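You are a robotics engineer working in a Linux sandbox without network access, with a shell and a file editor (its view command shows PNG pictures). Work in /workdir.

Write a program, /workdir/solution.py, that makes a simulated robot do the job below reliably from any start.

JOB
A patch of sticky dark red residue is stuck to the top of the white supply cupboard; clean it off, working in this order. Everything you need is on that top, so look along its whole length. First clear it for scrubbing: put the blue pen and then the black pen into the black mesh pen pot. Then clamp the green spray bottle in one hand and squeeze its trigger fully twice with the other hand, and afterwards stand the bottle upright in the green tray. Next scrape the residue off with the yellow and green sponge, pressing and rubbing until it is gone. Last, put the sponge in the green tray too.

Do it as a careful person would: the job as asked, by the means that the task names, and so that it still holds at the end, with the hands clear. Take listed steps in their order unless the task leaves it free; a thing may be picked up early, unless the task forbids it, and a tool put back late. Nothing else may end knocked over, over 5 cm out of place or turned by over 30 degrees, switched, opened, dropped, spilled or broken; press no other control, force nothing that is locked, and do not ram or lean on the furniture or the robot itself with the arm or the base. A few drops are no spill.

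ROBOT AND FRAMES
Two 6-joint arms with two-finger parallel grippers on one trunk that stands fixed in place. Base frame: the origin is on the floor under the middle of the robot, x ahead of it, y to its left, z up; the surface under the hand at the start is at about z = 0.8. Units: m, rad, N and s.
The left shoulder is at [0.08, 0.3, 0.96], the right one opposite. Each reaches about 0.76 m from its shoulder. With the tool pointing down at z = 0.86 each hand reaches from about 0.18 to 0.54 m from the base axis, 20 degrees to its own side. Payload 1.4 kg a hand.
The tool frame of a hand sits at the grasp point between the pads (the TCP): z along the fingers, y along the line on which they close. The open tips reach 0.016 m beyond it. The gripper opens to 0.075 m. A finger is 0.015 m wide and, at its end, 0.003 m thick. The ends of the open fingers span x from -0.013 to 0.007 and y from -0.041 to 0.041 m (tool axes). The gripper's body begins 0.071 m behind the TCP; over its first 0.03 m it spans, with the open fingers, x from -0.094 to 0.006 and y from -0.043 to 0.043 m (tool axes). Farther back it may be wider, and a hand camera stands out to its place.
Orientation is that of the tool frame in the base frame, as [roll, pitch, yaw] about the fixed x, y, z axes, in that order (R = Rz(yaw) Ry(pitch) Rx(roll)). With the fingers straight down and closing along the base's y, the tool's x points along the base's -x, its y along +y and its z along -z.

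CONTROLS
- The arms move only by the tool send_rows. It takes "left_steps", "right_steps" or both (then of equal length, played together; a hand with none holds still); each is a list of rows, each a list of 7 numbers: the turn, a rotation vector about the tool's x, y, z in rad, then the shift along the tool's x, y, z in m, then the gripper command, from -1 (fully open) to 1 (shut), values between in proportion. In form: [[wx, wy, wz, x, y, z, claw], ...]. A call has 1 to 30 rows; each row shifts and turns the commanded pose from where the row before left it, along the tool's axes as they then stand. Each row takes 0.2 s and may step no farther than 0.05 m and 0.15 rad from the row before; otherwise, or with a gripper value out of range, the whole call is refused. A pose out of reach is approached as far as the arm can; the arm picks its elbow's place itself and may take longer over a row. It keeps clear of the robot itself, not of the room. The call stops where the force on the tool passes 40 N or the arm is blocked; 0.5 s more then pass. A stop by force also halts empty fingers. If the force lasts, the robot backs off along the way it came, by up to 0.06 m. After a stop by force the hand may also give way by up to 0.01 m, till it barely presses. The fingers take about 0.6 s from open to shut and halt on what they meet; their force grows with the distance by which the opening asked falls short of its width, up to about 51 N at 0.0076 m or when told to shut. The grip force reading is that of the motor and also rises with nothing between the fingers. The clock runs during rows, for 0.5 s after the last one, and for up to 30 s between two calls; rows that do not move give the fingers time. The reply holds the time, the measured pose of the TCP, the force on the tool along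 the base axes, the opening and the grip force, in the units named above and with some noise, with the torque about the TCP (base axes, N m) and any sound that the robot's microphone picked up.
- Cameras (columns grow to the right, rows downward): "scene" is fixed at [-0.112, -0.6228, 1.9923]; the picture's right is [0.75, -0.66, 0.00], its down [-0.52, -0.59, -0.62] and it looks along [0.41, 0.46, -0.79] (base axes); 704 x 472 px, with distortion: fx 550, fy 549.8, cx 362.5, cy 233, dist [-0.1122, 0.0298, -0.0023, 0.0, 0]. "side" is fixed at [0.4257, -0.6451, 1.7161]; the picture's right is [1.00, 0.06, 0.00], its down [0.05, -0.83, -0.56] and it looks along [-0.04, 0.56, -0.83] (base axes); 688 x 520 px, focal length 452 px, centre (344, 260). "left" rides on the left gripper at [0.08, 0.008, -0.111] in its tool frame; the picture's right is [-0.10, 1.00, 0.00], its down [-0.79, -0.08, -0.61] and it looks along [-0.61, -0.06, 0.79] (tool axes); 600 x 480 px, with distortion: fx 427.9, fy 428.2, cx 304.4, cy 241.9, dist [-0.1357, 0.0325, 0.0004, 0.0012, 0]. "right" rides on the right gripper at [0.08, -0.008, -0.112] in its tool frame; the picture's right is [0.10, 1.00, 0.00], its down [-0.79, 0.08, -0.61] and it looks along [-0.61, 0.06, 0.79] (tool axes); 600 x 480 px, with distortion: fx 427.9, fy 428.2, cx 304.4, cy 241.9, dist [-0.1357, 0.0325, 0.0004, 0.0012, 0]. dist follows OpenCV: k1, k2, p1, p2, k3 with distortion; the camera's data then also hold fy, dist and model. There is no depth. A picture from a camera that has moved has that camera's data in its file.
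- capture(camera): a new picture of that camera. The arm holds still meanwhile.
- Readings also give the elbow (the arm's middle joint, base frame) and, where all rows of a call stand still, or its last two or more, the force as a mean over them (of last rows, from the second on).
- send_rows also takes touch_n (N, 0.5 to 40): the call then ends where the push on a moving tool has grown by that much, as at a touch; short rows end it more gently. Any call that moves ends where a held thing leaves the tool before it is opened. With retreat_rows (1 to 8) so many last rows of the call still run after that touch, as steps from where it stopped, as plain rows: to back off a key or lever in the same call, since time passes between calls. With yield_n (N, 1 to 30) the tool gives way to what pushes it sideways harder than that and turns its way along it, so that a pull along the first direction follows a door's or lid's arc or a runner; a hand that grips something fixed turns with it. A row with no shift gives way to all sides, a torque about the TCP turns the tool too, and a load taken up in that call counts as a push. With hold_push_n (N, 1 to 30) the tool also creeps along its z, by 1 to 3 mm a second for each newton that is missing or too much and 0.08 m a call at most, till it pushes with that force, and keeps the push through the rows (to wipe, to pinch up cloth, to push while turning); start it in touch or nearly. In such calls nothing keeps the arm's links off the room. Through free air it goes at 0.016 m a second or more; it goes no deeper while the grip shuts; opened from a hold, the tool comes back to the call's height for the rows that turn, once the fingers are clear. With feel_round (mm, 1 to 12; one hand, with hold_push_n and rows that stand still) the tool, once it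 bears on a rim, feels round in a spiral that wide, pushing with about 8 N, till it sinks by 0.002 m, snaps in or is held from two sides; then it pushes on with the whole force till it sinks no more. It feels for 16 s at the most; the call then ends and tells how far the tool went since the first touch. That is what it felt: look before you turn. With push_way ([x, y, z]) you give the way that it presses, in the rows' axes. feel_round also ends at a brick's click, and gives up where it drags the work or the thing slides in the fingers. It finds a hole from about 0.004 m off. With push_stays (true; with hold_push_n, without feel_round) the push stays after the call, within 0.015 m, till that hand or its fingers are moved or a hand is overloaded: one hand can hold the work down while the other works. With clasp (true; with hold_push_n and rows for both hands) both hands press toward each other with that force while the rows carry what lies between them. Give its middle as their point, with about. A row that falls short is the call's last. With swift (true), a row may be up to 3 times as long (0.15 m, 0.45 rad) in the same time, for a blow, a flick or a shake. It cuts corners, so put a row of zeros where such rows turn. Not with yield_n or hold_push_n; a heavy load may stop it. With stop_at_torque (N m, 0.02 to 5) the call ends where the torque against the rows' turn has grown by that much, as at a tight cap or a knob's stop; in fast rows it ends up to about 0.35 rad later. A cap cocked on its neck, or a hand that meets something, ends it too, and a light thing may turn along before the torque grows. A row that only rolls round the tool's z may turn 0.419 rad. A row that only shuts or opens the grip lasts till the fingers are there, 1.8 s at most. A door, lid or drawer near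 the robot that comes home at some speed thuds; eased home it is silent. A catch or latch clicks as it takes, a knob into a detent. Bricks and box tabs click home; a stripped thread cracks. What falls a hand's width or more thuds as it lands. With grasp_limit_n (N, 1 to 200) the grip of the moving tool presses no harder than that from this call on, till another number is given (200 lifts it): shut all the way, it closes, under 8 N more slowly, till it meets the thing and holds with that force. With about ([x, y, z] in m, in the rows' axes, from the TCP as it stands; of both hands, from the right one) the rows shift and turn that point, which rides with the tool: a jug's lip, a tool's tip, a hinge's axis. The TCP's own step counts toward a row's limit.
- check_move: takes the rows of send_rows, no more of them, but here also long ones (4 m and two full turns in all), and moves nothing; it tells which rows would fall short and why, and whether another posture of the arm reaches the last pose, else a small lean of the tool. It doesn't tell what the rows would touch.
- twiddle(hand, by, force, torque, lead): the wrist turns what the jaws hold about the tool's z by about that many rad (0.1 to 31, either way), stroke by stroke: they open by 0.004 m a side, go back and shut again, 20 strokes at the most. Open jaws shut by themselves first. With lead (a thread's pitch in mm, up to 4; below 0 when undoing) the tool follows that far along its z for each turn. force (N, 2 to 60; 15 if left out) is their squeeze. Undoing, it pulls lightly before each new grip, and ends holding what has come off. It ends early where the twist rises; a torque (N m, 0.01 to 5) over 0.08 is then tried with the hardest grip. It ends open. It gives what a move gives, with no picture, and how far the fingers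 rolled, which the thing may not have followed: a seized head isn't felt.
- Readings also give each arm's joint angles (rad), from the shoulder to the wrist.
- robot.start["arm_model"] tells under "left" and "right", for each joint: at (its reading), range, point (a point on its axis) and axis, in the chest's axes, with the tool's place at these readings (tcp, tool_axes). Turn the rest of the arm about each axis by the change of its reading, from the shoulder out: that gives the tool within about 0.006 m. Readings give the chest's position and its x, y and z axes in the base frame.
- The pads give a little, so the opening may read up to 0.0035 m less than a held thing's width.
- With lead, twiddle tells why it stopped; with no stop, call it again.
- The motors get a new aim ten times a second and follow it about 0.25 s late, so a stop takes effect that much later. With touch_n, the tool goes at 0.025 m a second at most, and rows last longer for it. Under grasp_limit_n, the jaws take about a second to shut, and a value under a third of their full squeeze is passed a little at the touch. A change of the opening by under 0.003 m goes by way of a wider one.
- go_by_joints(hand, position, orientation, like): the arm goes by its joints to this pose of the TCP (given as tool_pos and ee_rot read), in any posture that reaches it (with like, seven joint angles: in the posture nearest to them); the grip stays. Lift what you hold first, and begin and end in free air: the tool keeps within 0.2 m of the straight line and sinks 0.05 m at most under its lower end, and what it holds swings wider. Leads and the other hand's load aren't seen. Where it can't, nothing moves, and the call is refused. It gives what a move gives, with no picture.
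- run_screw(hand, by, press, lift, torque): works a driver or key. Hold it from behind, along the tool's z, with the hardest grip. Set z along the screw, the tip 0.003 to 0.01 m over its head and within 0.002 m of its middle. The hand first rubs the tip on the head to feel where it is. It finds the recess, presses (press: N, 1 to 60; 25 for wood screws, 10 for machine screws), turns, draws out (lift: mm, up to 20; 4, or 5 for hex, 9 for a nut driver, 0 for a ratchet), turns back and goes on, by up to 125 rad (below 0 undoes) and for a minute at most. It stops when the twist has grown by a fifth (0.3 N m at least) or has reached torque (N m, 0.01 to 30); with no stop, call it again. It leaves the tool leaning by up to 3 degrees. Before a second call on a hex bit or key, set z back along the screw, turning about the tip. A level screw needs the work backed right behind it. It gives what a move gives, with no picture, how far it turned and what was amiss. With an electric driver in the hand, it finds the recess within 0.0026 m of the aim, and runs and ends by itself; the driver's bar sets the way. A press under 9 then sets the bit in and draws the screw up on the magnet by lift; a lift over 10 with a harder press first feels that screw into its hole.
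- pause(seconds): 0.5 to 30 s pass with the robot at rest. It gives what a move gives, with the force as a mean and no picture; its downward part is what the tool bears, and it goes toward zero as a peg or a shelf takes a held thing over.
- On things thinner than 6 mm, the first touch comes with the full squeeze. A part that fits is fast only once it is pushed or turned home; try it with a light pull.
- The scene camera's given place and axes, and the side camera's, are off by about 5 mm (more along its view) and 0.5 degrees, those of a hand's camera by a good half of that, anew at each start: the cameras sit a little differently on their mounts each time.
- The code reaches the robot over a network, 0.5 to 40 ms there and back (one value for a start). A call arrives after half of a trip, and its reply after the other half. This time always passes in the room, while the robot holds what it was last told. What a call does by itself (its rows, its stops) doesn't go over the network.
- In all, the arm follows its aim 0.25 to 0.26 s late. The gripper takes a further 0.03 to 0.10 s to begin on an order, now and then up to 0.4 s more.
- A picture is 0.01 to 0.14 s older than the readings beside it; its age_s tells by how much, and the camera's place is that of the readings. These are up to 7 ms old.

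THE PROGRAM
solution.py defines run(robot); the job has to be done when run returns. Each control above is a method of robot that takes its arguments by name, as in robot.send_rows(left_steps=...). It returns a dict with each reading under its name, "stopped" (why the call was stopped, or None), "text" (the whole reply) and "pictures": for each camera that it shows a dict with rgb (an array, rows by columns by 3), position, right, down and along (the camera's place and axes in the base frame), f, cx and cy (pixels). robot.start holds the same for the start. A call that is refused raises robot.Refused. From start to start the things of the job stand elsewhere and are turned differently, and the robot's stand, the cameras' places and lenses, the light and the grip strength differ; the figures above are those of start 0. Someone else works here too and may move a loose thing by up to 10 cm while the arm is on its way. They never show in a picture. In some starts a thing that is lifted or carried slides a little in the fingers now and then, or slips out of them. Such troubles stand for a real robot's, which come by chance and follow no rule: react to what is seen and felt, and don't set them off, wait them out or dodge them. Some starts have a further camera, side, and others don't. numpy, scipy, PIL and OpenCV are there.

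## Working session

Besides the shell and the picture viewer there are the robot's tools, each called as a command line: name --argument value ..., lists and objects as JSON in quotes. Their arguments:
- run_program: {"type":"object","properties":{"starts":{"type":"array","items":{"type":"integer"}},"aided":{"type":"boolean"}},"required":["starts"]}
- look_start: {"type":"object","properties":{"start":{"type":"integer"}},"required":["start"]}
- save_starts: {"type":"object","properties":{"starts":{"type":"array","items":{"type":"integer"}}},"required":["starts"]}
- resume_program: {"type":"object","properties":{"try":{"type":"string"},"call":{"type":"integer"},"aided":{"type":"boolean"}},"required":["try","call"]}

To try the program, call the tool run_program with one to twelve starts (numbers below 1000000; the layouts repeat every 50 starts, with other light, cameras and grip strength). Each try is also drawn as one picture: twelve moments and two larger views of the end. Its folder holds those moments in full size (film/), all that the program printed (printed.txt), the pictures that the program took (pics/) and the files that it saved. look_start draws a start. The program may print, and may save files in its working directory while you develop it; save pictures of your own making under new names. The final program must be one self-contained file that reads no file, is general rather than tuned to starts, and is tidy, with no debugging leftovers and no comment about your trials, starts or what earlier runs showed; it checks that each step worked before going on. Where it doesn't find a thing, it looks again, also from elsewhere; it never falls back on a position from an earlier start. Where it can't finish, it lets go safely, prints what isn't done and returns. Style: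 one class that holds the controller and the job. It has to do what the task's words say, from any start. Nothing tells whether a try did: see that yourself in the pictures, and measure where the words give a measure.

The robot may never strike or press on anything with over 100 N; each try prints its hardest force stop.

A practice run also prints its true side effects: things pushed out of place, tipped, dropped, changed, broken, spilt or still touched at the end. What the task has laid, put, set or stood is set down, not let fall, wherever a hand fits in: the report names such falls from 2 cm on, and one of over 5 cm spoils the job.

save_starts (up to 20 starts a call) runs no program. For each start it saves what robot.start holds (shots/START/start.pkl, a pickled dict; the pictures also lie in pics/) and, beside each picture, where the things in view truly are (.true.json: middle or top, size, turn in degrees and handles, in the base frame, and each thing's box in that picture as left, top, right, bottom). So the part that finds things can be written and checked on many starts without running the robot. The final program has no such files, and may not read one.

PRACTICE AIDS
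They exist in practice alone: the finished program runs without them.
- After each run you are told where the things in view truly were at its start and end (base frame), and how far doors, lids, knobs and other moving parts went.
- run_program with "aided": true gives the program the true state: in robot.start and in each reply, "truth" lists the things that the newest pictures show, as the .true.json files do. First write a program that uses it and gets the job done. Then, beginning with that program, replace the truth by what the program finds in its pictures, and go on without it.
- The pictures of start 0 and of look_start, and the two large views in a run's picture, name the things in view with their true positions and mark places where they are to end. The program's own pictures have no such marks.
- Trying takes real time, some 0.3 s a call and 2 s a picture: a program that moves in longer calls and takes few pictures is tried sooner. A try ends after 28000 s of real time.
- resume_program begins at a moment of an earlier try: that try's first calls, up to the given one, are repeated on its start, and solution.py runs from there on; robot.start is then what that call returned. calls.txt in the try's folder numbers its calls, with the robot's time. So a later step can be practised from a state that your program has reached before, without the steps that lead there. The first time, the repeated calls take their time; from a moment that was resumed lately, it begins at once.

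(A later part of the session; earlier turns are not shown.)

```bash
cd /workdir; cat src/b_see.py; cat src/z_dev.py; cat tools/build.sh tools/x_all.py; sed -n 278,288p src/d_job.py
```

```text
class Cleaner:
    """The controller of both arms, and the job."""

    def __init__(self, robot):
        self.robot, self.reply = robot, robot.start
        self.cameras = [name for name in ('scene', 'side') if name in robot.start['pictures']]
        self.command = {hand: self.reading(hand) for hand in SIDES}
        self.target = {hand: self.joints(hand) for hand in SIDES}
        self.opening = {hand: FULL_OPENING for hand in SIDES}
        self.load = {hand: NO_LOAD for hand in SIDES}             # the force the hand exerts, and where
        self.trim = {hand: np.zeros(6) for hand in SIDES}
        self.drift = {hand: np.zeros(6) for hand in SIDES}        # the way each joint last moved
        self.holder = {}      # name: the hand that holds the thing
        self.places = {}      # name: the pose that its estimate is counted from, in the tool frame if held
        self.mount = {hand: np.linalg.inv(self.reading(hand)) @ camera_pose(robot.start['pictures'][hand])
                      for hand in SIDES}
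        self.white = {}
        self.view = None
        self.potted, self.squeezes, self.residue = [], 0, None
        self.last_look = dict(self.target)
        self.viewpoints, self.tried = [], []
        self.failures, self.fingertips, self.back = 0, 0.0, 0.0
        self.rng = np.random.default_rng(0)
        degree = np.radians(1)
        spreads = {name: [1.0] * 6 for name in THINGS}
        spreads.update({camera: [0.4 * degree] * 3 + [0.004, 0.004, 0.008] for camera in self.cameras})
        for hand in SIDES:
            spreads[hand, 'joints'] = degree * np.array([0.7, 2.2, 2.5, 2.8, 1.5, 2.0])
            spreads[hand, 'flex'] = [degree] * 3
            spreads[hand, 'base'] = [0.5 * degree] * 3 + [0.003] * 3
            spreads[hand, 'tool'] = [0.7 * degree] * 3 + [0.004] * 3
            spreads[hand, 'play'] = [0.45 * degree] * 3 + [0.0025] * 3
        ends = np.cumsum([len(spread) for spread in spreads.values()])
        self.slot = {key: slice(end - len(spreads[key]), end) for key, end in zip(spreads, ends)}
        self.variances = np.concatenate(list(spreads.values())) ** 2
        self.state, self.covariance = np.zeros(ends[-1]), np.diag(self.variances)

    # ------------------------------------------------------------ what is known

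    def joints(self, hand):
        q, sign = self.reply[hand + '_joint angles'], -SIDES[hand]
        return np.array([sign * q[0], q[1], q[3], q[4], sign * (q[5] - np.pi / 2), sign * q[6]])

    def reading(self, hand):
        rotation = Rotation.from_euler('xyz', self.reply[hand + '_ee_rot']).as_rotvec()
        return pose_of([*rotation, *self.reply[hand + '_tool_pos']])

    def nearness(self, hand, q):
        """How much of the play seen at the hand's last look still holds at these joint angles."""
        return np.exp(-np.linalg.norm(q - self.last_look[hand], axis=-1) / 1.2)

    def frames(self, hand, q, state=None):
        """Where the links truly are when the motors read these angles."""
        state = self.state if state is None else state
        offsets, flex, base, tool, play = (state[..., self.slot[hand, part]]
                                           for part in ('joints', 'flex', 'base', 'tool', 'play'))
        levers = np.sin(np.cumsum(q[..., 1:4], -1) - (0, KINK, 0)) @ [[0.5, 0, 0], [0.35, 0.7, 0], [0.15, 0.3, 1]]
        bent = q + offsets + (flex * levers) @ np.eye(6)[1:4]
        frames = arm_frames(arm_base(hand) @ pose_of(base), bent)
        return frames[:-1] + [frames[-1] @ pose_of(tool + play * self.nearness(hand, q)[..., None])]

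    def tool(self, hand):
        return self.frames(hand, self.joints(hand))[-1]

    def pose(self, name, state=None):
        state = self.state if state is None else state
        origin = shift(*self.places[name][:3, 3])
        pose = origin @ pose_of(state[..., self.slot[name]]) @ np.linalg.inv(origin) @ self.places[name]
        hand = self.holder.get(name)
        return self.frames(hand, self.joints(hand), state)[-1] @ pose if hand else pose

    def in_hand(self, name):
        return np.linalg.inv(self.tool(self.holder[name])) @ self.pose(name)

    def assume(self, name, pose, spread=ANYWHERE):
        """Start a thing's estimate afresh, this uncertain in turn and place."""
        slot = self.slot[name]
        self.places[name], self.state[slot] = pose, 0
        self.covariance[slot] = self.covariance[:, slot] = 0
        self.covariance[slot, slot] = np.diag(np.square(spread))

    def memory(self):
        return dict(self.places), self.state.copy(), self.covariance.copy()

    def solids(self, skip=()):
        """The name, pose and convex parts of each known thing but these."""
        solids = [(name, self.pose(name), THINGS[name].cover) for name in self.places]
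        solids += [('tuft', self.pose('pot'), TUFT)] if self.potted else []
        return [solid for solid in solids if solid[0] not in skip]

    def wall(self):
        """The wall lies no nearer than the backs of the things that have stood before it."""
        if 'tray' not in self.places:
            return AREA[1, 0]
        return max(self.back, *(carry(pose, parts[0][1])[:, 0].max() for name, pose, parts in self.solids()
                                if name in ('tray', 'pot')))

    def in_tray(self, name, margin=0.0):
        """Whether a thing's middle is within the tray's walls, or this much beyond them."""
        place = carry(np.linalg.inv(self.pose('tray')), self.pose(name)[None, :3, 3])[0]
        return (np.abs(place[:2]) < np.array([0.094, 0.124]) + margin).all()

    def at_rest(self, name):
        """The pose that a thing has when it rests on what is under it."""
        return resting(self.pose(name), TOP + 0.003 * self.in_tray(name) + 0.005 * ('pen' in name))

    def spheres(self, hand, q, extra=None):
        """Centres and radii of the spheres round an arm, its hand and any further ones in the tool frame."""
        groups = LINK_SPHERES + [hand_spheres(self.reply[hand + '_opening']) if extra is None else extra]
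        centres = [carry(frame, group[:, :3]) for frame, group in zip(self.frames(hand, q), groups)]
        return np.concatenate(centres, -2), np.concatenate([group[:, 3] for group in groups])

    # ------------------------------------------------------------ seeing

    def eye(self, view, state=None):
        """The true pose of the camera that took a view."""
        state = self.state if state is None else state
        if view.camera in SIDES:
            return self.frames(view.camera, self.joints(view.camera), state)[-1] @ self.mount[view.camera]
        return view.given @ pose_of(state[..., self.slot[view.camera]])

    def capture(self, camera):
        """A new picture, freed of lens distortion and colour cast."""
        picture = self.robot.capture(camera=camera)['pictures'][camera]
        view = SimpleNamespace(camera=camera, given=camera_pose(picture), rgb=np.array(picture['rgb'], np.float32),
                               focal=picture['f'], centre=np.array([picture['cx'], picture['cy']]))
        if picture.get('dist') is not None:
            view.focal *= 0.93
            lens, ideal = (np.array([[fx, 0, picture['cx']], [0, fy, picture['cy']], [0, 0, 1]])
                           for fx, fy in ((picture['f'], picture.get('fy', picture['f'])), (view.focal, view.focal)))
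            source = cv2.initUndistortRectifyMap(lens, np.array(picture['dist'], float), None, ideal,
                                                 view.rgb.shape[1::-1], cv2.CV_32FC2)[0]
            view.rgb = sample(view.rgb, source)
        view.rgb[[0, -1]] = view.rgb[:, [0, -1]] = np.nan
        first = camera not in self.white
        for hand in SIDES:
            keep, slot = self.nearness(hand, self.joints(hand)), self.slot[hand, 'play']
            self.state[slot] *= keep
            self.covariance[slot] *= keep
            self.covariance[:, slot] *= keep
            self.covariance[slot, slot] += np.diag((1 - keep ** 2) * self.variances[slot])
            self.last_look[hand] = self.joints(hand)
        top = sample(view.rgb, self.top_pixels(view, np.mgrid[0.33:0.7:0.01, -0.42:0.32:0.01].T)).reshape(-1, 3)
        top = top[~np.isnan(top[:, 0])]
        if first or len(top) > 1000:
            top = top if len(top) > 50 else np.nan_to_num(view.rgb).reshape(-1, 3)
            self.white[camera] = np.median(top[top.sum(1) >= np.percentile(top.sum(1), 80)], 0)
        view.rgb /= self.white[camera]
        view.maps = colour_maps(view.rgb)
        if first and camera in SIDES:
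            self.fit_mount(view)
        return view

    def fit_mount(self, view):
        """Correct where a hand's camera sits by the fingers that it sees."""
        prior = np.linalg.inv(self.mount[view.camera])
        fingers = gripper(self.reply[view.camera + '_opening'])
        start = best_shift(view, view.maps, fingers, prior, sideways(0.008, 0.0007)).pose
        spread = np.diag(np.square([0.004] * 3 + [0.002] * 3))
        fit = fit_outline(view, view.maps, fingers.parts, prior, spread, start, 10)
        if fit and fit.support > 0.4:
            self.mount[view.camera] = np.linalg.inv(fit.pose)

    def top_pixels(self, view, xy, height=TOP):
        """The pixels at which a view shows these points of a level plane."""
        points = np.concatenate([xy, np.full(xy.shape[:-1] + (1,), height)], -1)
        return project(view, carry(np.linalg.inv(self.eye(view)), points))

    def cover(self, view, skip=()):
        """Depth and colour, pixel by pixel, of the robot and of the known things but these."""
        to_camera = np.linalg.inv(self.eye(view))
        shapes = []
        for name, pose, parts in self.solids(skip):
            shapes += [(depth + 10 * (name == 'tray'), colour, pixels)
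                       for depth, colour, _, pixels in silhouettes(view, parts, to_camera @ pose)]
        balls = [TRUNK_SPHERES] + [np.column_stack(self.spheres(hand, self.joints(hand)))
                                   for hand in SIDES if hand != view.camera]
        balls = np.vstack(balls)
        centres = carry(to_camera, balls[:, :3])
        discs = carry(pointing(centres, centres), balls[:, 3, None, None] * rod(0, 0, 1.05)[:8])
        shapes += [(np.linalg.norm(disc[0]), DARK, project(view, disc)) for disc in discs if disc[:, 2].min() > 0.02]
        if view.camera in SIDES:
            parts = gripper(self.reply[view.camera + '_opening']).parts
            shapes += [(0, DARK, part[3]) for part in silhouettes(view, parts, np.linalg.inv(self.mount[view.camera]))]
        depths = np.full(view.rgb.shape[:2], 99, np.float32)
        colours = np.full(view.rgb.shape[:2], PLAIN, np.uint8)
        for depth, colour, pixels in sorted(shapes, key=lambda shape: -shape[0]):
            fill(depths, pixels, float(depth))
            fill(colours, pixels, colour)
        return cv2.erode(depths, np.ones((5, 5))), colours

    def evidence(self, view, name, depth, in_pot=False):
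        """The colour maps without what hides a thing at this depth or looks like it."""
        depths, colours = self.cover(view, (name, 'pot', 'tuft') if in_pot or name == 'pot' else (name,))
        maps = view.maps.copy()
        for colour in {part[0] for part in THINGS[name].parts} - {PLAIN}:
            alike = cv2.dilate((colours == colour).astype(np.uint8), np.ones((5, 5)))
            maps[colour, (depths < depth) | (alike > 0)] = np.nan
        return maps

    def expect(self, view, name):
        """A thing's pose in the camera's frame, its covariance, and the filter's gain for it."""
        states = self.state + np.vstack([np.zeros(len(self.state)), 1e-5 * np.eye(len(self.state))])
        poses = np.linalg.inv(self.eye(view, states)) @ self.pose(name, states)
        slopes = between(poses[0], poses[1:]).T / 1e-5
        spread = slopes @ self.covariance @ slopes.T + np.diag(np.square([0.002] * 3 + [0.0004] * 3))
        return poses[0], spread, self.covariance @ slopes.T @ np.linalg.inv(spread)

    def absorb(self, view, name, fit):
        """Update the filter with a fitted pose."""
        prior, spread, gain = self.expect(view, name)
        self.state += gain @ between(prior, fit.pose)
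        self.state += gain @ between(np.linalg.inv(self.eye(view)) @ self.pose(name), fit.pose)
        self.covariance -= gain @ (spread - fit.spread) @ gain.T

    def refit(self, view, name, maps):
        """The best fit of a thing within the uncertainty of its estimate, or None."""
        thing = THINGS[name]
        prior, spread, _ = self.expect(view, name)
        radius = np.clip(3 * np.sqrt(np.linalg.eigvalsh(spread[3:, 3:])[-1]), 0.01, 0.07)
        guess = best_shift(view, maps, thing, prior, sideways(radius, 0.7 * thing.grain))
        fits = [fit_outline(view, maps, thing.parts, prior, spread, pose, 2 * guess.grain)
                for pose in (prior, guess.pose)]
        fits = [fit for fit in fits if fit and fit.count >= 15 and fit.seen > 0.15 and fit.surprise < 30]
        return max(fits, key=lambda fit: fit.support - fit.surprise / 200, default=None)

    def rivals(self, name):
        """Other poses that a thing may have, how uncertain, and how much better they must fit to be believed."""
        if name in self.holder:
            return [(self.in_hand(name), SLIPPED, 0.2)]
        middle = shift(THINGS[name].parts[0][1][:, 0].mean(), 0, 0)
        flipped = self.pose(name) @ middle @ turn(2, np.pi) @ np.linalg.inv(middle)
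        return [(self.pose(name), NUDGED, 0.2)] + [(flipped, NUDGED, 0.1)] * (name in ('bottle', 'blue pen'))

    def track(self, view, name):
        """Look for a thing at and near its estimate: True if seen, False if missing, None if out of sight."""
        pose = np.linalg.inv(self.eye(view)) @ self.pose(name)
        maps = self.evidence(view, name, np.linalg.norm(carry(pose, THINGS[name].parts[0][1]).mean(0)))
        rim = outline(view, THINGS[name].parts, pose, 3)
        in_sight = ~np.isnan(lookup(maps, rim.colours, rim.pixels))
        if in_sight.sum() < max(15, 0.15 * rim.count):
            return None
        fit, kept = self.refit(view, name, maps), self.memory()
        support = fit.support if fit else 0
        for other, spread, lead in self.rivals(name):
            if support < 1 - lead:
                self.assume(name, other, spread)
                rival = self.refit(view, name, maps)
                if rival and rival.support > max(support + lead, 0.7) and rival.seen > 0.35:
                    fit, support, kept = rival, rival.support, self.memory()
        self.places, self.state, self.covariance = kept
        if support > 0.55 or (fit and fit.rough > 0.75):
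            self.absorb(view, name, fit)
            return True
        if best_shift(view, maps, THINGS[name], pose, np.zeros((1, 3))).score > 0.1 + 0.5 * in_sight.mean():
            return True
        return False if in_sight.mean() > 0.5 else None

    def guesses(self, view, name, maps):
        """Rough poses at which a view may show a thing resting on the top."""
        thing, eye = THINGS[name], self.eye(view)
        colour, corners = thing.parts[0]
        middle, lift = corners.mean(0), TOP - min(corners[:, 2].min(), 0)
        (near, right), (far, left) = AREA
        grid = np.mgrid[near:far:thing.grain, right:left:thing.grain].T
        shown = sample(maps[colour], self.top_pixels(view, grid, lift + middle[2])) > 0.5
        shown = cv2.dilate(shown.astype(np.uint8), np.ones((3, 3) if 'pen' in name else (9, 9)))
        points = grid[(shown > 0) & (grid[..., 0] < self.wall() + (-0.03 if 'pen' in name else 0.05))]
        cells = np.floor(points / 0.2) @ (1, 100)
        found = []
        for cell in np.unique(cells):
            centre = points[cells == cell].mean(0)
            shifts = (points[cells == cell] - centre) @ eye[:2, :3]
            poses = np.linalg.inv(eye) @ shift(*centre, lift) @ turn(2, thing.turns) @ shift(*-middle[:2], 0)
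            found += [best_shift(view, maps, thing, pose, shifts) for pose in poses]
        return [guess for guess in found if guess.score > 0.3]

    def adopt(self, view, name, maps, guesses, spread, least):
        """Fit the best of these guesses, and start the thing's estimate afresh if one has enough support."""
        saved, eye, found = self.memory(), self.eye(view), []
        for guess in sorted(guesses, key=lambda guess: -guess.score)[:5]:
            self.assume(name, eye @ guess.pose, spread)
            prior, covariance, _ = self.expect(view, name)
            fit = fit_outline(view, maps, THINGS[name].parts, prior, covariance, prior, 3 * guess.grain)
            if fit and fit.seen > 0.55 and fit.support > least and fit.surprise < 25:
                found.append((guess.score + fit.support, eye @ guess.pose, fit))
        self.places, self.state, self.covariance = saved
        if found:
            _, pose, fit = max(found, key=lambda entry: entry[0])
            self.assume(name, pose, spread)
            self.absorb(view, name, fit)
        return bool(found)

    def search(self, view, name):
        """Look for a thing all over the top."""
        maps = self.evidence(view, name, 9)
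        return self.adopt(view, name, maps, self.guesses(view, name, maps), ANYWHERE, 0.68)

    def search_pot(self, view, name):
        """Look for a pen that leans in the pot, and start its estimate afresh if it is there."""
        thing, eye = THINGS[name], self.eye(view)
        maps = self.evidence(view, name, 0.05, in_pot=True)
        ring = drum((0, 1, 1))
        feet = np.vstack([0.03 * ring[::2], 0.015 * ring[::4], [(0, 0, 0)]])[:, None] + (0, 0, 0.004)
        ways = 0.032 * ring + (0, 0, 0.098) - feet
        ways /= np.linalg.norm(ways, axis=-1, keepdims=True)
        middles = self.pose('pot')[:3, 3] + feet + 0.066 * ways
        poses = pointing(middles, ways * np.sign(self.pose(name)[2, 0])).reshape(-1, 4, 4)
        guesses = [best_shift(view, maps, thing, pose, np.zeros((1, 3))) for pose in np.linalg.inv(eye) @ poses]
        return self.adopt(view, name, maps, guesses, LEANING, 0.45)

    def look(self, camera, wanted=()):
        """Take a picture and update all it shows; the names of the things seen."""
        self.view = view = self.capture(camera)
        names = [name for name in THINGS if name not in self.potted and (name != 'sponge' or name not in self.holder)]
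        found = {name: self.track(view, name) for name in names if name in self.places}
        for name in names:
            if name not in self.holder and (found.get(name, False) is False or (name in wanted and not found[name])):
                found[name] = self.search(view, name)
        return {name for name in found if found[name]}

    def redness(self, grid, step):
        """How much redder than its surroundings the last view shows the top at each point; NaN where hidden."""
        pixels = self.top_pixels(self.view, grid)
        rgb, depths = sample(self.view.rgb, pixels), sample(self.cover(self.view)[0], pixels)
        margin = np.ones((int(0.012 / step) | 1,) * 2)
        shown = cv2.erode(((depths > 50) & ~np.isnan(rgb[..., 0])).astype(np.uint8), margin) > 0
        logs = np.log(cv2.GaussianBlur(np.nan_to_num(rgb), (0, 0), 1.2) + 0.04)
        tints = []
        for tint in (logs[..., 0] - logs[..., 1], logs[..., 1] - logs[..., 2]):
            tint = np.where(shown, tint, np.median(tint[shown]) if shown.any() else 0)
            tints.append(tint - (cv2.medianBlur(np.clip(500 * tint + 128, 0, 255).astype(np.uint8), 51) - 127.5) / 500)
        return np.where(shown, tints[0] - np.maximum(tints[1], 0), np.nan)


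# ---- practice harness (not part of the program)
import pickle as _pk, time as _tm, copy as _cp, sys as _sy
def _frames():
    fr = _sy._getframe(2)
    while fr:
        yield fr
        fr = fr.f_back
class _Rec:
    def __init__(s, robot):
        s._r = robot; s.start = robot.start; s.Refused = robot.Refused; s.log = [('start', {}, robot.start, None)]; s.c = None
    def __getattr__(s, name):
        f = getattr(s._r, name)
        def g(**kw):
            r = f(**kw)
            c = s.c
            frs = list(_frames())
            note = dict(cpu=_tm.process_time(), wall=_tm.time(), fn=[fr.f_code.co_name for fr in frs if fr.f_code.co_name[0] not in '<_'][:7],
                        wanted=next((fr.f_locals.get('wanted') for fr in frs if fr.f_code.co_name == 'look'), None),
                        snap=_cp.deepcopy({k: v for k, v in c.__dict__.items() if k not in ('robot', 'reply', 'look', 'view') and (k != 'covariance' or name == 'capture')}))
            s.log.append((name, kw, r, note))
            return r
        return g
_notes = []
def note(*a):
    _notes.append('%d: ' % _R[0].log.__len__() + ' '.join(np.array2string(x, precision=3, suppress_small=True) if isinstance(x, np.ndarray) else '%.4g' % x if isinstance(x, float) else str(x) for x in a))
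_R = []
def run(robot):
    rec = _Rec(robot); _R.append(rec)
    try:
        if 'RESUME' in globals():
            L = _pk.load(open('/workdir/runs/%s/log.pkl' % RESUME[0], 'rb')); i = RESUME[1]
            rec.start = L[0][2]; rec.log[0] = L[0]; c = rec.c = Cleaner(rec)
            c.covariance = [e for e in L[:i + 1] if e[0] == 'capture'][-1][3]['snap']['covariance']
            c.__dict__.update(L[i][3]['snap']); c.reply = robot.start
            for h in SIDES:
                if np.ndim(c.load[h][0]) == 0: c.load[h] = NO_LOAD
                for row in L[i][1].get(h + '_steps', []): c.command[h] = c.command[h] @ pose_of(row[:6])
        else:
            c = rec.c = Cleaner(rec)
        _main(c)
    finally:
        _pk.dump(rec.log, open('log.pkl', 'wb'))
        open('notes.txt', 'w').write('\n'.join(_notes) + '\n')
        print('cpu', round(_tm.process_time()))
#!/bin/bash
cd /workdir
if [ "$1" = final ]; then cat src/[a-y]_*.py > solution.py; else cat src/[a-y]_*.py src/z_dev.py $1 > solution.py; fi
python3 -m py_compile solution.py
def _main(c):
    c.work()
    c.glance()
    def squeezing_place(self, hand, grip):
        """Where this hand should hold the bottle, the other hand's grip on the trigger there, and the cost."""
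        start = self.raised_bottle()
        x, y, yaw, pitch = self.draw(1200, (0.39, 0.52), (-0.12, 0.12), (0.3, 1.2), (-0.35, 0))
        poses = shift(x, y, start[2, 3]) @ turn(2, -SIDES[hand] * yaw)
        grips = self.trigger_grips(OTHER[hand], pitch)
        cost = self.rate_carrying(hand, 'bottle', poses, grip) + self.rate_grip(OTHER[hand], poses @ grips, 'bottle')
        cost += 2 * np.hypot(x - start[0, 3], y - start[1, 3]) + 2 * np.abs(pitch + 0.2)
        k, least = self.best_way(hand, grip, start, poses, cost)
        return poses[k], grips[k], least
```

```bash
cd /workdir; cat /tmp/t23.py /tmp/t24.py; ls runs | tail -30; cat runs/021_start21/notes.txt; cat runs/021_start21/printed.txt
```

```text
import sys;sys.path.insert(0,'/workdir/tools')
from show import *
from scipy.spatial.transform import Rotation as R
def rd(rep,h): return M.pose_of([*R.from_euler('xyz',rep[h+'_ee_rot']).as_rotvec(),*rep[h+'_tool_pos']])
rows=[]
for d in sorted(glob.glob('runs/019_*')+glob.glob('runs/021_*')):
    L=pickle.load(open(d+'/log.pkl','rb'));prev=L[0][2]
    for i,(n,kw,rep,note) in enumerate(L):
        if n=='send_rows':
            h=next(k[:-6] for k in kw if k.endswith('_steps'));C=C0=note['snap']['command'][h]
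            for r in kw[h+'_steps']: C=C@M.pose_of(r[:6])
            e=(C-rd(rep,h))[:3,3];a=np.linalg.norm(M.between(C,rd(rep,h))[:3]);st=(rep['stopped'] or '')
            if 'left the' not in st and (np.linalg.norm(e)>.02 or st): rows.append((np.linalg.norm(e),d[5:],i,len(kw[h+'_steps']),note['fn'][2:5],e*1e3,a,(C-C0)[:3,3]*1e3,rep['time']-prev['time'],st[:18]))
        if n!='capture': prev=rep
rows.sort(key=lambda r:-r[0])
for r in [r for r in rows if r[-1]]+[r for r in rows if not r[-1] and '21_start21' not in r[1]][:25]: print('%.3f'%r[0],*r[1:4],'<'.join(r[4]),np.round(r[5]),'%.3f'%r[6],np.round(r[7]),'%.1f'%r[8],r[9])
import sys;sys.path.insert(0,'/workdir/tools')
from show import *
from scipy.spatial.transform import Rotation as R
def rd(rep,h): return M.pose_of([*R.from_euler('xyz',rep[h+'_ee_rot']).as_rotvec(),*rep[h+'_tool_pos']])
def jq(rep,h):
    q,s=rep[h+'_joint angles'],-M.SIDES[h];return np.array([s*q[0],q[1],q[3],q[4],s*(q[5]-np.pi/2),s*q[6]])
for d in sorted(glob.glob('runs/019_*')+glob.glob('runs/021_*')):
    L=pickle.load(open(d+'/log.pkl','rb'));k=0
    for i,(n,kw,rep,note) in enumerate(L):
        if n=='send_rows' and note['fn'][2:6]==['glide','bring','stand_bottle','stow_bottle'] and not k:
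            k=1
            for j in (max(j for j in range(i) if L[j][0]=='send_rows'),i):
                n,kw,rep,note=L[j]
                h=next(k[:-6] for k in kw if k.endswith('_steps'));C=C0=note['snap']['command'][h]
                for r in kw[h+'_steps']: C=C@M.pose_of(r[:6])
                e=(C-rd(rep,h))[:3,3];a=np.linalg.norm(M.between(C,rd(rep,h))[:3]);T=M.forward(h,note['snap']['target'][h])
                print(d[5:] if j<i else '','e%.0f a%.3f'%(1e3*np.linalg.norm(e),a),(jq(rep,h)-M.inverse(h,C))[1:5],'miss %3.0f'%(1e3*(rd(rep,h)-T)[2,3]),'pitch %.2f'%np.arcsin(-T[2,2]) if j<i else '',(rep['stopped'] or '')[:7],end=' | ' if j<i else '\n')
018_start7
018_start8
018_start9
019_start10
019_start11
019_start12
019_start13
019_start14
019_start15
019_start16
019_start17
019_start4
019_start5
019_start6
019_start9
020_start17
021_start18
021_start19
021_start20
021_start21
021_start22
021_start23
021_start24
021_start25
021_start26
021_start27
021_start28
021_start29
022_start21
023_start21
16: pen grip 2.744
26: blue pen spot 2.304
44: pen grip 0.2354
56: black pen spot 2.008
73: bottle grips [0.988 0.449 0.333   inf   inf   inf]
96: squeeze 0.0526 True
98: squeeze 0.0524 True
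104: bottle spot [0.615 0.056 0.803] 0.01928
109: SETBACK the left arm did not arrive: stopped in row 9 (left hand): the arm was blocked; the commanded pose is now the measured one
115: bottle spot [0.631 0.06  0.803] 0.004118
117: SETBACK the left arm did not arrive: stopped in row 6 (left hand): the arm was blocked; the commanded pose is now the measured one
122: bottle spot [0.613 0.055 0.803] 0.005583
123: SETBACK the left arm did not arrive: stopped in row 9 (left hand): the arm was blocked; the commanded pose is now the measured one
128: bottle spot [0.601 0.057 0.803] 0.005759
129: SETBACK the left arm did not arrive: stopped in row 8 (left hand): the arm was blocked; the commanded pose is now the measured one
134: bottle spot [0.613 0.057 0.803] 0.006109
135: SETBACK the left arm did not arrive: stopped in row 6 (left hand): the arm was blocked; the commanded pose is now the measured one
140: bottle spot [0.613 0.055 0.803] 0.00449
141: SETBACK the left arm did not arrive: stopped in row 8 (left hand): the arm was blocked; the commanded pose is now the measured one
146: bottle spot [0.587 0.057 0.803] 0.007176
148: SETBACK the left arm did not arrive: stopped in row 5 (left hand): the arm was blocked; the commanded pose is now the measured one
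153: bottle spot [0.615 0.059 0.803] 0.002205
154: SETBACK the left arm did not arrive: stopped in row 8 (left hand): the arm was blocked; the commanded pose is now the measured one
setback: the left arm did not arrive: stopped in row 9 (left hand): the arm was blocked; the commanded pose is now the measured one
setback: the left arm did not arrive: stopped in row 6 (left hand): the arm was blocked; the commanded pose is now the measured one
setback: the left arm did not arrive: stopped in row 9 (left hand): the arm was blocked; the commanded pose is now the measured one
setback: the left arm did not arrive: stopped in row 8 (left hand): the arm was blocked; the commanded pose is now the measured one
setback: the left arm did not arrive: stopped in row 6 (left hand): the arm was blocked; the commanded pose is now the measured one
setback: the left arm did not arrive: stopped in row 8 (left hand): the arm was blocked; the commanded pose is now the measured one
setback: the left arm did not arrive: stopped in row 5 (left hand): the arm was blocked; the commanded pose is now the measured one
setback: the left arm did not arrive: stopped in row 8 (left hand): the arm was blocked; the commanded pose is now the measured one
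not done: the bottle into the tray; scrubbing off the residue; the sponge into the tray
cpu 74
```

```bash
cd /workdir; cat tools/show.py; cat tools/ed.py; for s in 18 27; do echo == $s; cat runs/021_start$s/notes.txt; done
```

```text
"""show.py run [first last] : list the calls;  show.py run pics i j k.. [-r raw] [-sN scale] : redo these looks with the current code"""
import sys;sys.path.insert(0,'/workdir/tools')
from dv import *
import copy
def openlog(d):
    d=d if '/' in d else glob.glob('/workdir/runs/'+d.replace(':','_start'))[0]
    return pickle.load(open(d+'/log.pkl','rb'))
def restore(L,i):
    r=Fake(L[0][2]);c=M.Cleaner(r);k=max([j for j in range(i+1) if L[j][0]=='capture'],default=None)
    if k: c.covariance=L[k][3]['snap']['covariance'].copy()
    c.__dict__.update(copy.deepcopy(L[i][3]['snap']));c.reply=next(L[j][2] for j in range(i,-1,-1) if L[j][0]!='capture');spy(c)
    if L[i][0]=='capture': r.pic=L[i][2]['pictures'][L[i][1]['camera']]
    return c
def listing(L,a=1,b=None):
    for i,(n,kw,rep,note) in list(enumerate(L))[a:b]:
        fn='<'.join(f for f in note['fn'] if f not in('send','follow','capture','look','run','g'))[:44]
        if n=='capture':
            c=restore(L,i);seen=c.look(kw['camera'],note['wanted'] or ());print(i,'PIC',kw['camera'],fn,'::',versus(c,rep.get('truth',[]),seen),'UNSEEN' if set(c.holder)-seen else '');continue
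        c=restore(L,i);h=next((k[:-6] for k in kw if k.endswith('_steps')),'left')
        print(i,h[0],len(kw.get(h+'_steps',[])),fn,'t%.0f'%rep['time'],np.round(c.tool(h)[:3,3],3),'miss',np.round(1e3*(M.forward(h,c.joints(h))-M.forward(h,c.target[h]))[:3,3]).astype(int),'op %.4f gf %.0f'%(rep[h+'_opening'],rep[h+'_grasp_force']),'F',np.round(rep[h+'_ft_force']).astype(int),(rep['stopped'] or '')[:70],*[l[:60] for l in rep['text'].split('\n') if 'heard' in l or 'out of reach' in l])
def pics(L,idx,raw=False):
    ims=[]
    for i in idx:
        c=restore(L,i);cam=L[i][1]['camera']
        if raw: im=np.ascontiguousarray(np.array(c.robot.pic['rgb'])[...,::-1]);seen=[]
        else: seen=c.look(cam,L[i][3]['wanted'] or ());im=picture(c,c.view)
        cv2.putText(im,'%d %s'%(i,' '.join(sorted(k[:3] for k in seen))),(4,im.shape[0]-8),0,.8,(0,255,255),2);ims.append(im)
    return ims
if __name__=='__main__':
    a=[x for x in sys.argv[1:] if x[0]!='-'];o=[x for x in sys.argv[1:] if x[0]=='-'];L=openlog(a[0])
    if a[1:2]==['pics']:
        idx=[j for x in a[2:] for j in (range(int(x.split(':')[0]),min(len(L),int(x.split(':')[1])+1)) if ':' in x else [int(x)]) if L[j][0]=='capture']
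        if '-h' in o: idx=[j for j in idx if L[j][1]['camera'] in M.SIDES]
        sc=next((float(x[2:]) for x in o if x[1]=='s'),.6);cv2.imwrite('/workdir/view/a.png',mont(pics(L,idx,'-r' in o),min(len(idx),int(2.5/sc)),sc))
    else: listing(L,*map(int,a[1:]))
def rectified(L,i,centre,half=.1,res=.0005):
    c=restore(L,i);v=c.capture(L[i][1]['camera']);g=np.mgrid[half:-half:-res,half:-half:-res].transpose(1,2,0)+centre
    im=M.sample(v.rgb,c.top_pixels(v,g));im=np.clip(np.nan_to_num(im[...,::-1])**.8*210,0,255).astype('uint8');cv2.putText(im,str(i),(4,20),0,.7,(0,255,255),2);return im
def sub(f,a,b,n=1):
    f='/workdir/src/'+{'a':'a_head','b':'b_see','c':'c_move','d':'d_job','z':'z_dev'}[f]+'.py' if len(f)==1 else f
    s=open(f).read(); assert s.count(a)>=1,(f,a); assert n==0 or s.count(a)==1,('many',f,a); open(f,'w').write(s.replace(a,b))
def swap(f,start,end,new):
    """replace from `start` up to (not including) `end`"""
    f='/workdir/src/'+{'a':'a_head','b':'b_see','c':'c_move','d':'d_job','z':'z_dev'}[f]+'.py' if len(f)==1 else f
    s=open(f).read(); i=s.index(start); j=s.index(end,i+1) if end else len(s); open(f,'w').write(s[:i]+new+s[j:])
== 18
16: pen grip 1.277
27: blue pen spot 1.13
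42: pen grip 0.1697
47: SETBACK the black pen has moved
53: pen grip 3.407
53: shift pen left [0.439 0.191] 0.7909
75: pen grip 0.5649
87: black pen spot 2.991
103: bottle grips [inf inf inf inf inf inf]
103: turn bottle right -3.096 -1.322 1.988
132: bottle grips [0.584 0.429 0.274   inf   inf   inf]
153: squeeze 0.0528 True
155: squeeze 0.0527 True
161: bottle spot [0.639 0.096 0.803] 0.0004347
166: SETBACK the left arm did not arrive: stopped in row 9 (left hand): the arm was blocked; the commanded pose is now the measured one
172: bottle spot [0.635 0.097 0.803] 0.01623
233: marks 322 0.1728 0.001972
265: marks 99 0.1087 0
296: marks 0 0.01297 0.06893
298: marks 0 0.0198 0
301: sponge spot [0.62  0.002 0.816] 0.3298 1.312
== 27
16: pen grip 0.3338
25: SETBACK the blue pen slipped out of the fingers
31: pen grip 0.8207
42: SETBACK the blue pen slipped out of the fingers
47: pen grip 1.324
58: blue pen spot 0.6803
74: pen grip 3.433
74: shift pen left [0.447 0.168] 2.417
93: pen grip 0.4228
103: black pen spot 2.441
118: bottle grips [inf inf inf inf inf inf]
118: turn bottle right -2.001 -1.382 2.053
147: bottle grips [0.662 0.511 0.358   inf   inf   inf]
170: squeeze 0.0514 True
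172: squeeze 0.0523 True
178: bottle spot [0.618 0.109 0.803] 0.0004533
241: marks 379 0.1193 0.03479
243: marks 525 0.1451 0
275: marks 145 0.08426 0.001214
306: marks 0 0.01261 0
309: sponge spot [ 0.628 -0.003  0.813] 0.2564 2.946
```

```bash
cd /workdir; export OMP_NUM_THREADS=1; python3 /tmp/t23.py; python3 /tmp/t24.py
```

```text
0.097 021_start21 116 6 glide<bring<stow_bottle [13. -4. 96.] 0.285 [ 8. 12. 14.] 2.3 stopped in row 6 (
0.093 021_start21 108 9 glide<bring<stand_bottle [12. -1. 92.] 0.266 [  3.   1. -39.] 4.1 stopped in row 9 (
0.088 021_start21 122 9 glide<bring<stow_bottle [ 6. -3. 88.] 0.239 [-6.  1. 95.] 5.0 stopped in row 9 (
0.087 021_start18 165 9 glide<bring<stand_bottle [18. -5. 85.] 0.260 [  4.  -0. -43.] 4.2 stopped in row 9 (
0.083 021_start21 140 8 glide<bring<stow_bottle [ 7. -1. 82.] 0.228 [-1.  2. 93.] 4.3 stopped in row 8 (
0.081 021_start21 134 6 glide<bring<stow_bottle [ 8. -2. 81.] 0.222 [ 9. -1. 65.] 4.4 stopped in row 6 (
0.079 021_start21 147 5 glide<bring<stow_bottle [ 7. -3. 79.] 0.222 [-22. -17.  12.] 2.1 stopped in row 5 (
0.066 021_start21 128 8 glide<bring<stow_bottle [11. -5. 65.] 0.186 [ 7. -3. 74.] 4.7 stopped in row 8 (
0.061 021_start21 153 8 glide<bring<stow_bottle [12. -3. 59.] 0.176 [12. -4. 66.] 4.8 stopped in row 8 (
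0.080 019_start9 107 9 glide<bring<stand_bottle [ 7.  0. 79.] 0.211 [  4.  -0. -38.] 3.7 
0.080 019_start13 108 9 glide<bring<stand_bottle [ 5. -1. 80.] 0.213 [  4.  -0. -38.] 3.5 
0.070 019_start12 134 10 glide<bring<stand_bottle [ 7.  4. 70.] 0.200 [  5.  -2. -41.] 3.8 
0.069 019_start17 129 10 glide<bring<stand_bottle [ 9.  6. 69.] 0.190 [  3.   3. -44.] 3.7 
0.069 019_start13 86 3 settle<squeeze<attempt [ 6. -4. 69.] 0.187 [-3.  0. -0.] 1.1 
0.069 019_start16 140 10 glide<bring<stand_bottle [10. -5. 68.] 0.194 [  3.  -3. -44.] 3.6 
0.069 019_start4 136 4 glide<bring<set_down [ 9.  4. 68.] 0.200 [-3. -2. -2.] 2.9 
0.069 019_start12 138 4 glide<bring<set_down [ 8.  3. 68.] 0.200 [ 1. -3. -9.] 3.0 
0.069 021_start29 105 9 glide<bring<stand_bottle [ 9.  6. 68.] 0.200 [  2.   4. -43.] 3.6 
0.069 019_start17 133 4 glide<bring<set_down [ 9.  5. 68.] 0.193 [ 0.  0. -7.] 2.9 
0.068 021_start23 131 4 glide<bring<set_down [ 5.  5. 68.] 0.195 [-2. -4.  1.] 3.6 
0.068 019_start6 133 10 glide<bring<stand_bottle [12. -5. 67.] 0.195 [  5.  -1. -39.] 3.7 
0.068 021_start19 110 6 glide<bring<stow_bottle [ 5. -4. 68.] 0.195 [-1. 10. 64.] 3.9 
0.068 019_start11 131 4 glide<bring<set_down [ 9. -2. 68.] 0.191 [  1.  -0. -10.] 3.3 
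0.068 019_start11 127 9 glide<bring<stand_bottle [ 8. -2. 67.] 0.198 [  4.  -2. -41.] 4.2 
0.068 019_start16 144 4 glide<bring<set_down [10. -7. 67.] 0.193 [ -1.  -3. -11.] 2.7 
0.067 021_start26 168 9 glide<bring<stand_bottle [10. -4. 66.] 0.196 [  7.   1. -40.] 3.9 
0.067 021_start25 139 4 glide<bring<set_down [13. -3. 66.] 0.192 [  1.  -1. -13.] 2.8 
0.067 021_start23 127 9 glide<bring<stand_bottle [ 6.  6. 66.] 0.192 [  2.   4. -44.] 3.5 
0.066 021_start24 133 9 glide<bring<stand_bottle [11. -7. 65.] 0.193 [  5.  -4. -41.] 3.6 
0.066 019_start13 83 9 glide<bring<lift_bottle [ 7. -3. 65.] 0.187 [ 7. -3. 92.] 2.4 
0.066 021_start22 133 9 glide<bring<stand_bottle [11. -4. 65.] 0.195 [  5.  -2. -43.] 3.5 
0.066 019_start15 133 4 glide<bring<set_down [13. -4. 64.] 0.195 [  0.   0. -12.] 2.6 
0.065 021_start25 135 10 glide<bring<stand_bottle [12. -0. 64.] 0.193 [  5.  -1. -43.] 3.9 
0.065 019_start13 85 7 glide<bring<squeeze [ 6. -3. 65.] 0.192 [-1.  7.  5.] 2.6 
019_start10 e51 a0.155 [ 0.023  0.041  0.09  -0.001] miss   4 pitch 0.47  |  e63 a0.188 [0.053 0.013 0.123 0.005] miss   3  
019_start11 e51 a0.151 [ 0.026  0.039  0.088 -0.005] miss   8 pitch 0.43  |  e68 a0.198 [ 0.064  0.005  0.13  -0.   ] miss   4  
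019_start12 e52 a0.157 [0.036 0.02  0.102 0.002] miss   7 pitch 0.48  |  e70 a0.200 [0.068 0.003 0.128 0.011] miss   2  
019_start13 e63 a0.172 [ 0.026  0.055  0.091 -0.002] miss   8 pitch 0.32  |  e80 a0.213 [0.063 0.022 0.128 0.003] miss   4  
019_start14 e53 a0.155 [0.015 0.063 0.078 0.01 ] miss   3 pitch 0.52  |  e62 a0.183 [0.049 0.027 0.106 0.003] miss   2  
019_start15 e51 a0.153 [0.022 0.044 0.088 0.002] miss   5 pitch 0.53  |  e64 a0.191 [0.06  0.006 0.126 0.   ] miss   4  
019_start16 e54 a0.164 [ 0.029  0.035  0.1   -0.   ] miss   6 pitch 0.51  |  e69 a0.194 [0.056 0.024 0.112 0.002] miss   4  
019_start17 e53 a0.161 [ 0.025  0.037  0.097 -0.013] miss   8 pitch 0.48  |  e69 a0.190 [ 0.053  0.03   0.106 -0.002] miss   5  
019_start4 e54 a0.164 [ 0.025  0.043  0.095 -0.008] miss   7 pitch 0.44  |  e60 a0.179 [ 0.042  0.023  0.114 -0.003] miss   5  
019_start5 e49 a0.151 [ 0.027  0.037  0.089 -0.003] miss   3 pitch 0.55  |  e56 a0.173 [0.044 0.017 0.111 0.015] miss   3  
019_start6 e52 a0.158 [0.031 0.033 0.093 0.013] miss   4 pitch 0.55  |  e68 a0.195 [0.062 0.016 0.119 0.004] miss   0  
019_start9 e59 a0.169 [0.025 0.044 0.1   0.009] miss   8 pitch 0.35  |  e80 a0.211 [ 0.064  0.022  0.125 -0.001] miss   3  
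021_start18 e52 a0.153 [ 0.026  0.041  0.088 -0.006] miss   6 pitch 0.48  |  e87 a0.260 [ 0.069  0.02   0.172 -0.003] miss -15  stopped
021_start19 e61 a0.171 [ 0.017  0.063  0.092 -0.004] miss  12 pitch 0.32  |  e59 a0.173 [ 0.024  0.036  0.113 -0.004] miss  16  
021_start20 e51 a0.155 [0.021 0.046 0.088 0.002] miss   3 pitch 0.55  |  e64 a0.189 [0.052 0.021 0.116 0.001] miss   1  
021_start21 e55 a0.159 [0.019 0.053 0.086 0.013] miss   9 pitch 0.39  |  e93 a0.266 [ 0.073  0.025  0.167 -0.001] miss -14  stopped
021_start22 e50 a0.156 [0.023 0.037 0.094 0.014] miss   6 pitch 0.53  |  e66 a0.195 [0.064 0.004 0.126 0.012] miss   3  
021_start23 e52 a0.153 [ 0.027  0.039  0.086 -0.011] miss   5 pitch 0.42  |  e67 a0.192 [ 0.055  0.019  0.117 -0.009] miss   3  
021_start24 e54 a0.159 [0.016 0.059 0.082 0.006] miss   5 pitch 0.51  |  e66 a0.193 [0.051 0.023 0.119 0.002] miss   6  
021_start25 e51 a0.159 [0.029 0.031 0.097 0.004] miss   4 pitch 0.53  |  e65 a0.193 [0.063 0.002 0.128 0.004] miss   3  
021_start26 e52 a0.160 [0.025 0.036 0.097 0.011] miss   5 pitch 0.49  |  e67 a0.196 [ 0.059  0.014  0.123 -0.002] miss   3  
021_start27 e50 a0.157 [ 0.018  0.047  0.092 -0.01 ] miss   4 pitch 0.52  |  e64 a0.197 [ 0.057  0.007  0.132 -0.005] miss   2  
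021_start28 e52 a0.154 [0.021 0.049 0.083 0.015] miss   6 pitch 0.49  |  e58 a0.178 [0.043 0.019 0.115 0.008] miss   6  
021_start29 e54 a0.157 [ 0.021  0.054  0.082 -0.009] miss   6 pitch 0.46  |  e69 a0.200 [ 0.057  0.018  0.124 -0.007] miss   4  
```

```bash
cd /workdir; export OMP_NUM_THREADS=1; python3 tools/show.py 021:27 14 60 | cut -c1-260
```

```text
14 l 8 travel<inspect<survey<tour<find t37 [0.354 0.355 0.951] miss [0 0 1] op 0.0750 gf 0 F [-3 -2  1] 
15 PIC left inspect<survey<tour<find<take_pen :: tra -1 2 0 | bot 7 18 0 | spo -2 1 1 | pot -2 3 0 | blu -3 2 -0 | bla 4 0 0 
16 l 16 travel<reach_for<lift_pen<take_pen<pot_pen t43 [0.43  0.236 0.887] miss [1 2 2] op 0.0296 gf 0 F [-6  2 -1] 
17 PIC left check<reach_for<lift_pen<take_pen<pot_pen :: blu -2 2 -0 
18 l 4 glide<reach_for<lift_pen<take_pen<pot_pen t45 [0.433 0.235 0.854] miss [1 0 2] op 0.0296 gf 0 F [0 1 2] 
19 PIC left check<reach_for<lift_pen<take_pen<pot_pen :: blu -1 2 -0 
20 l 3 glide<reach_for<lift_pen<take_pen<pot_pen t47 [0.431 0.235 0.846] miss [-1  0  0] op 0.0296 gf 0 F [2 1 1] 
21 l 5 glide<reach_for<lift_pen<take_pen<pot_pen t48 [0.433 0.235 0.819] miss [0 0 3] op 0.0296 gf 0 F [1 1 1] 
22 PIC left check<reach_for<lift_pen<take_pen<pot_pen :: blu -1 2 -0 
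23 l 3 grip<lift_pen<take_pen<pot_pen<stow_pen<atte t51 [0.433 0.235 0.817] miss [0 0 2] op 0.0086 gf 25 F [1 0 2] 
24 l 5 glide<back_off<lift_pen<take_pen<pot_pen t53 [0.431 0.236 0.856] miss [-2  1 -4] op 0.0001 gf 24 F [-1  0  0] stopped in row 5 (left hand): the held thing left the tool; the comman
25 l 0 recover<attempt<work t54 [0.431 0.236 0.856] miss [0 0 0] op 0.0001 gf 24 F [ 0  0 -1] 
26 l 3 grip<recover<attempt<work t56 [0.431 0.236 0.856] miss [0 0 0] op 0.0299 gf 0 F [ 0 -1  1] 
27 r 3 grip<recover<attempt<work t57 [ 0.156 -0.55   1.161] miss [ 0  0 -2] op 0.0753 gf 0 F [0 1 0] 
28 l 4 travel<inspect<survey<tour<find t59 [0.382 0.201 0.913] miss [-1  1 -3] op 0.0746 gf 0 F [5 0 1] 
29 l 5 travel<inspect<survey<tour<find t61 [0.287 0.14  0.954] miss [-1 -2 -2] op 0.0746 gf 0 F [ 2 -2  0] 
30 PIC left inspect<survey<tour<find<take_pen :: pot -1 3 0 | blu -0 4 -0 | bla 6 0 0 
31 l 5 travel<reach_for<lift_pen<take_pen<pot_pen t65 [0.382 0.155 0.947] miss [-1  0  2] op 0.0346 gf 0 F [ 0 -1  1] 
32 l 5 travel<reach_for<lift_pen<take_pen<pot_pen t66 [0.429 0.237 0.888] miss [1 0 2] op 0.0298 gf 0 F [-9  0 -1] 
33 PIC left check<reach_for<lift_pen<take_pen<pot_pen :: tra 1 2 0 | blu 0 4 0 
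34 l 4 glide<reach_for<lift_pen<take_pen<pot_pen t68 [0.429 0.238 0.855] miss [0 0 3] op 0.0298 gf 0 F [ 1 -1  2] 
35 PIC left check<reach_for<lift_pen<take_pen<pot_pen :: blu 0 4 0 
36 l 3 glide<reach_for<lift_pen<take_pen<pot_pen t70 [0.43  0.238 0.85 ] miss [0 0 3] op 0.0298 gf 0 F [0 0 2] 
37 l 3 settle<reach_for<lift_pen<take_pen<pot_pen t71 [0.43  0.238 0.847] miss [1 0 0] op 0.0298 gf 0 F [-2 -1  1] 
38 l 5 glide<reach_for<lift_pen<take_pen<pot_pen t73 [0.43  0.239 0.818] miss [-1  1  2] op 0.0298 gf 0 F [-1  0  4] 
39 PIC left check<reach_for<lift_pen<take_pen<pot_pen :: blu 0 4 0 
40 l 3 grip<lift_pen<take_pen<pot_pen<stow_pen<atte t75 [0.428 0.241 0.818] miss [-3  3  2] op 0.0083 gf 35 F [ 0 -1  4] 
41 l 5 glide<back_off<lift_pen<take_pen<pot_pen t77 [0.427 0.239 0.854] miss [-3  1 -6] op 0.0001 gf 31 F [1 0 0] stopped in row 5 (left hand): the held thing left the tool; the comman
42 l 0 recover<attempt<work t78 [0.427 0.239 0.854] miss [0 0 0] op 0.0001 gf 31 F [ 0 -1 -1] 
43 l 3 grip<recover<attempt<work t80 [0.427 0.239 0.854] miss [0 0 0] op 0.0304 gf 0 F [0 1 0] 
44 r 3 grip<recover<attempt<work t81 [ 0.157 -0.55   1.161] miss [ 0  0 -2] op 0.0753 gf 0 F [ 0 -1  0] 
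45 l 15 travel<inspect<survey<tour<find t85 [0.391 0.258 1.043] miss [-1  1 -2] op 0.0750 gf 0 F [5 1 1] 
46 PIC left inspect<survey<tour<find<take_pen :: pot 0 2 0 | blu 1 3 0 | bla 7 -0 0 
47 l 14 travel<reach_for<lift_pen<take_pen<pot_pen t90 [0.428 0.243 0.888] miss [-1  0  2] op 0.0295 gf 0 F [-4  1  0] 
48 PIC left check<reach_for<lift_pen<take_pen<pot_pen :: blu 1 3 -0 
49 l 4 glide<reach_for<lift_pen<take_pen<pot_pen t92 [0.43  0.244 0.855] miss [0 0 3] op 0.0295 gf 0 F [2 1 2] 
50 PIC left check<reach_for<lift_pen<take_pen<pot_pen :: blu 1 3 -0 
51 l 3 glide<reach_for<lift_pen<take_pen<pot_pen t94 [0.431 0.244 0.851] miss [1 0 4] op 0.0295 gf 0 F [-1  0  2] 
52 l 3 settle<reach_for<lift_pen<take_pen<pot_pen t95 [0.429 0.243 0.846] miss [-1 -1 -1] op 0.0295 gf 0 F [1 2 1] 
53 l 5 glide<reach_for<lift_pen<take_pen<pot_pen t96 [0.431 0.244 0.817] miss [ 0 -1  1] op 0.0295 gf 0 F [0 0 3] 
54 PIC left check<reach_for<lift_pen<take_pen<pot_pen :: blu 1 3 -0 
55 l 3 grip<lift_pen<take_pen<pot_pen<stow_pen<atte t98 [0.43  0.246 0.817] miss [-1  1  2] op 0.0085 gf 28 F [-2 -1  3] 
56 l 5 glide<back_off<lift_pen<take_pen<pot_pen t100 [0.428 0.246 0.855] miss [-2  1 -5] op 0.0085 gf 27 F [-1  1 -3] 
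57 PIC left lift_pen<take_pen<pot_pen<stow_pen<attempt :: blu* 1 3 1 
58 l 10 travel<carry_to<pot_pen<stow_pen<attempt t106 [0.522 0.277 1.022] miss [ 1  0 -2] op 0.0085 gf 27 F [ 4 -1  0] 
59 l 11 travel<carry_to<pot_pen<stow_pen<attempt t109 [0.615 0.273 1.058] miss [-1  0  2] op 0.0085 gf 27 F [1 0 1] 
```

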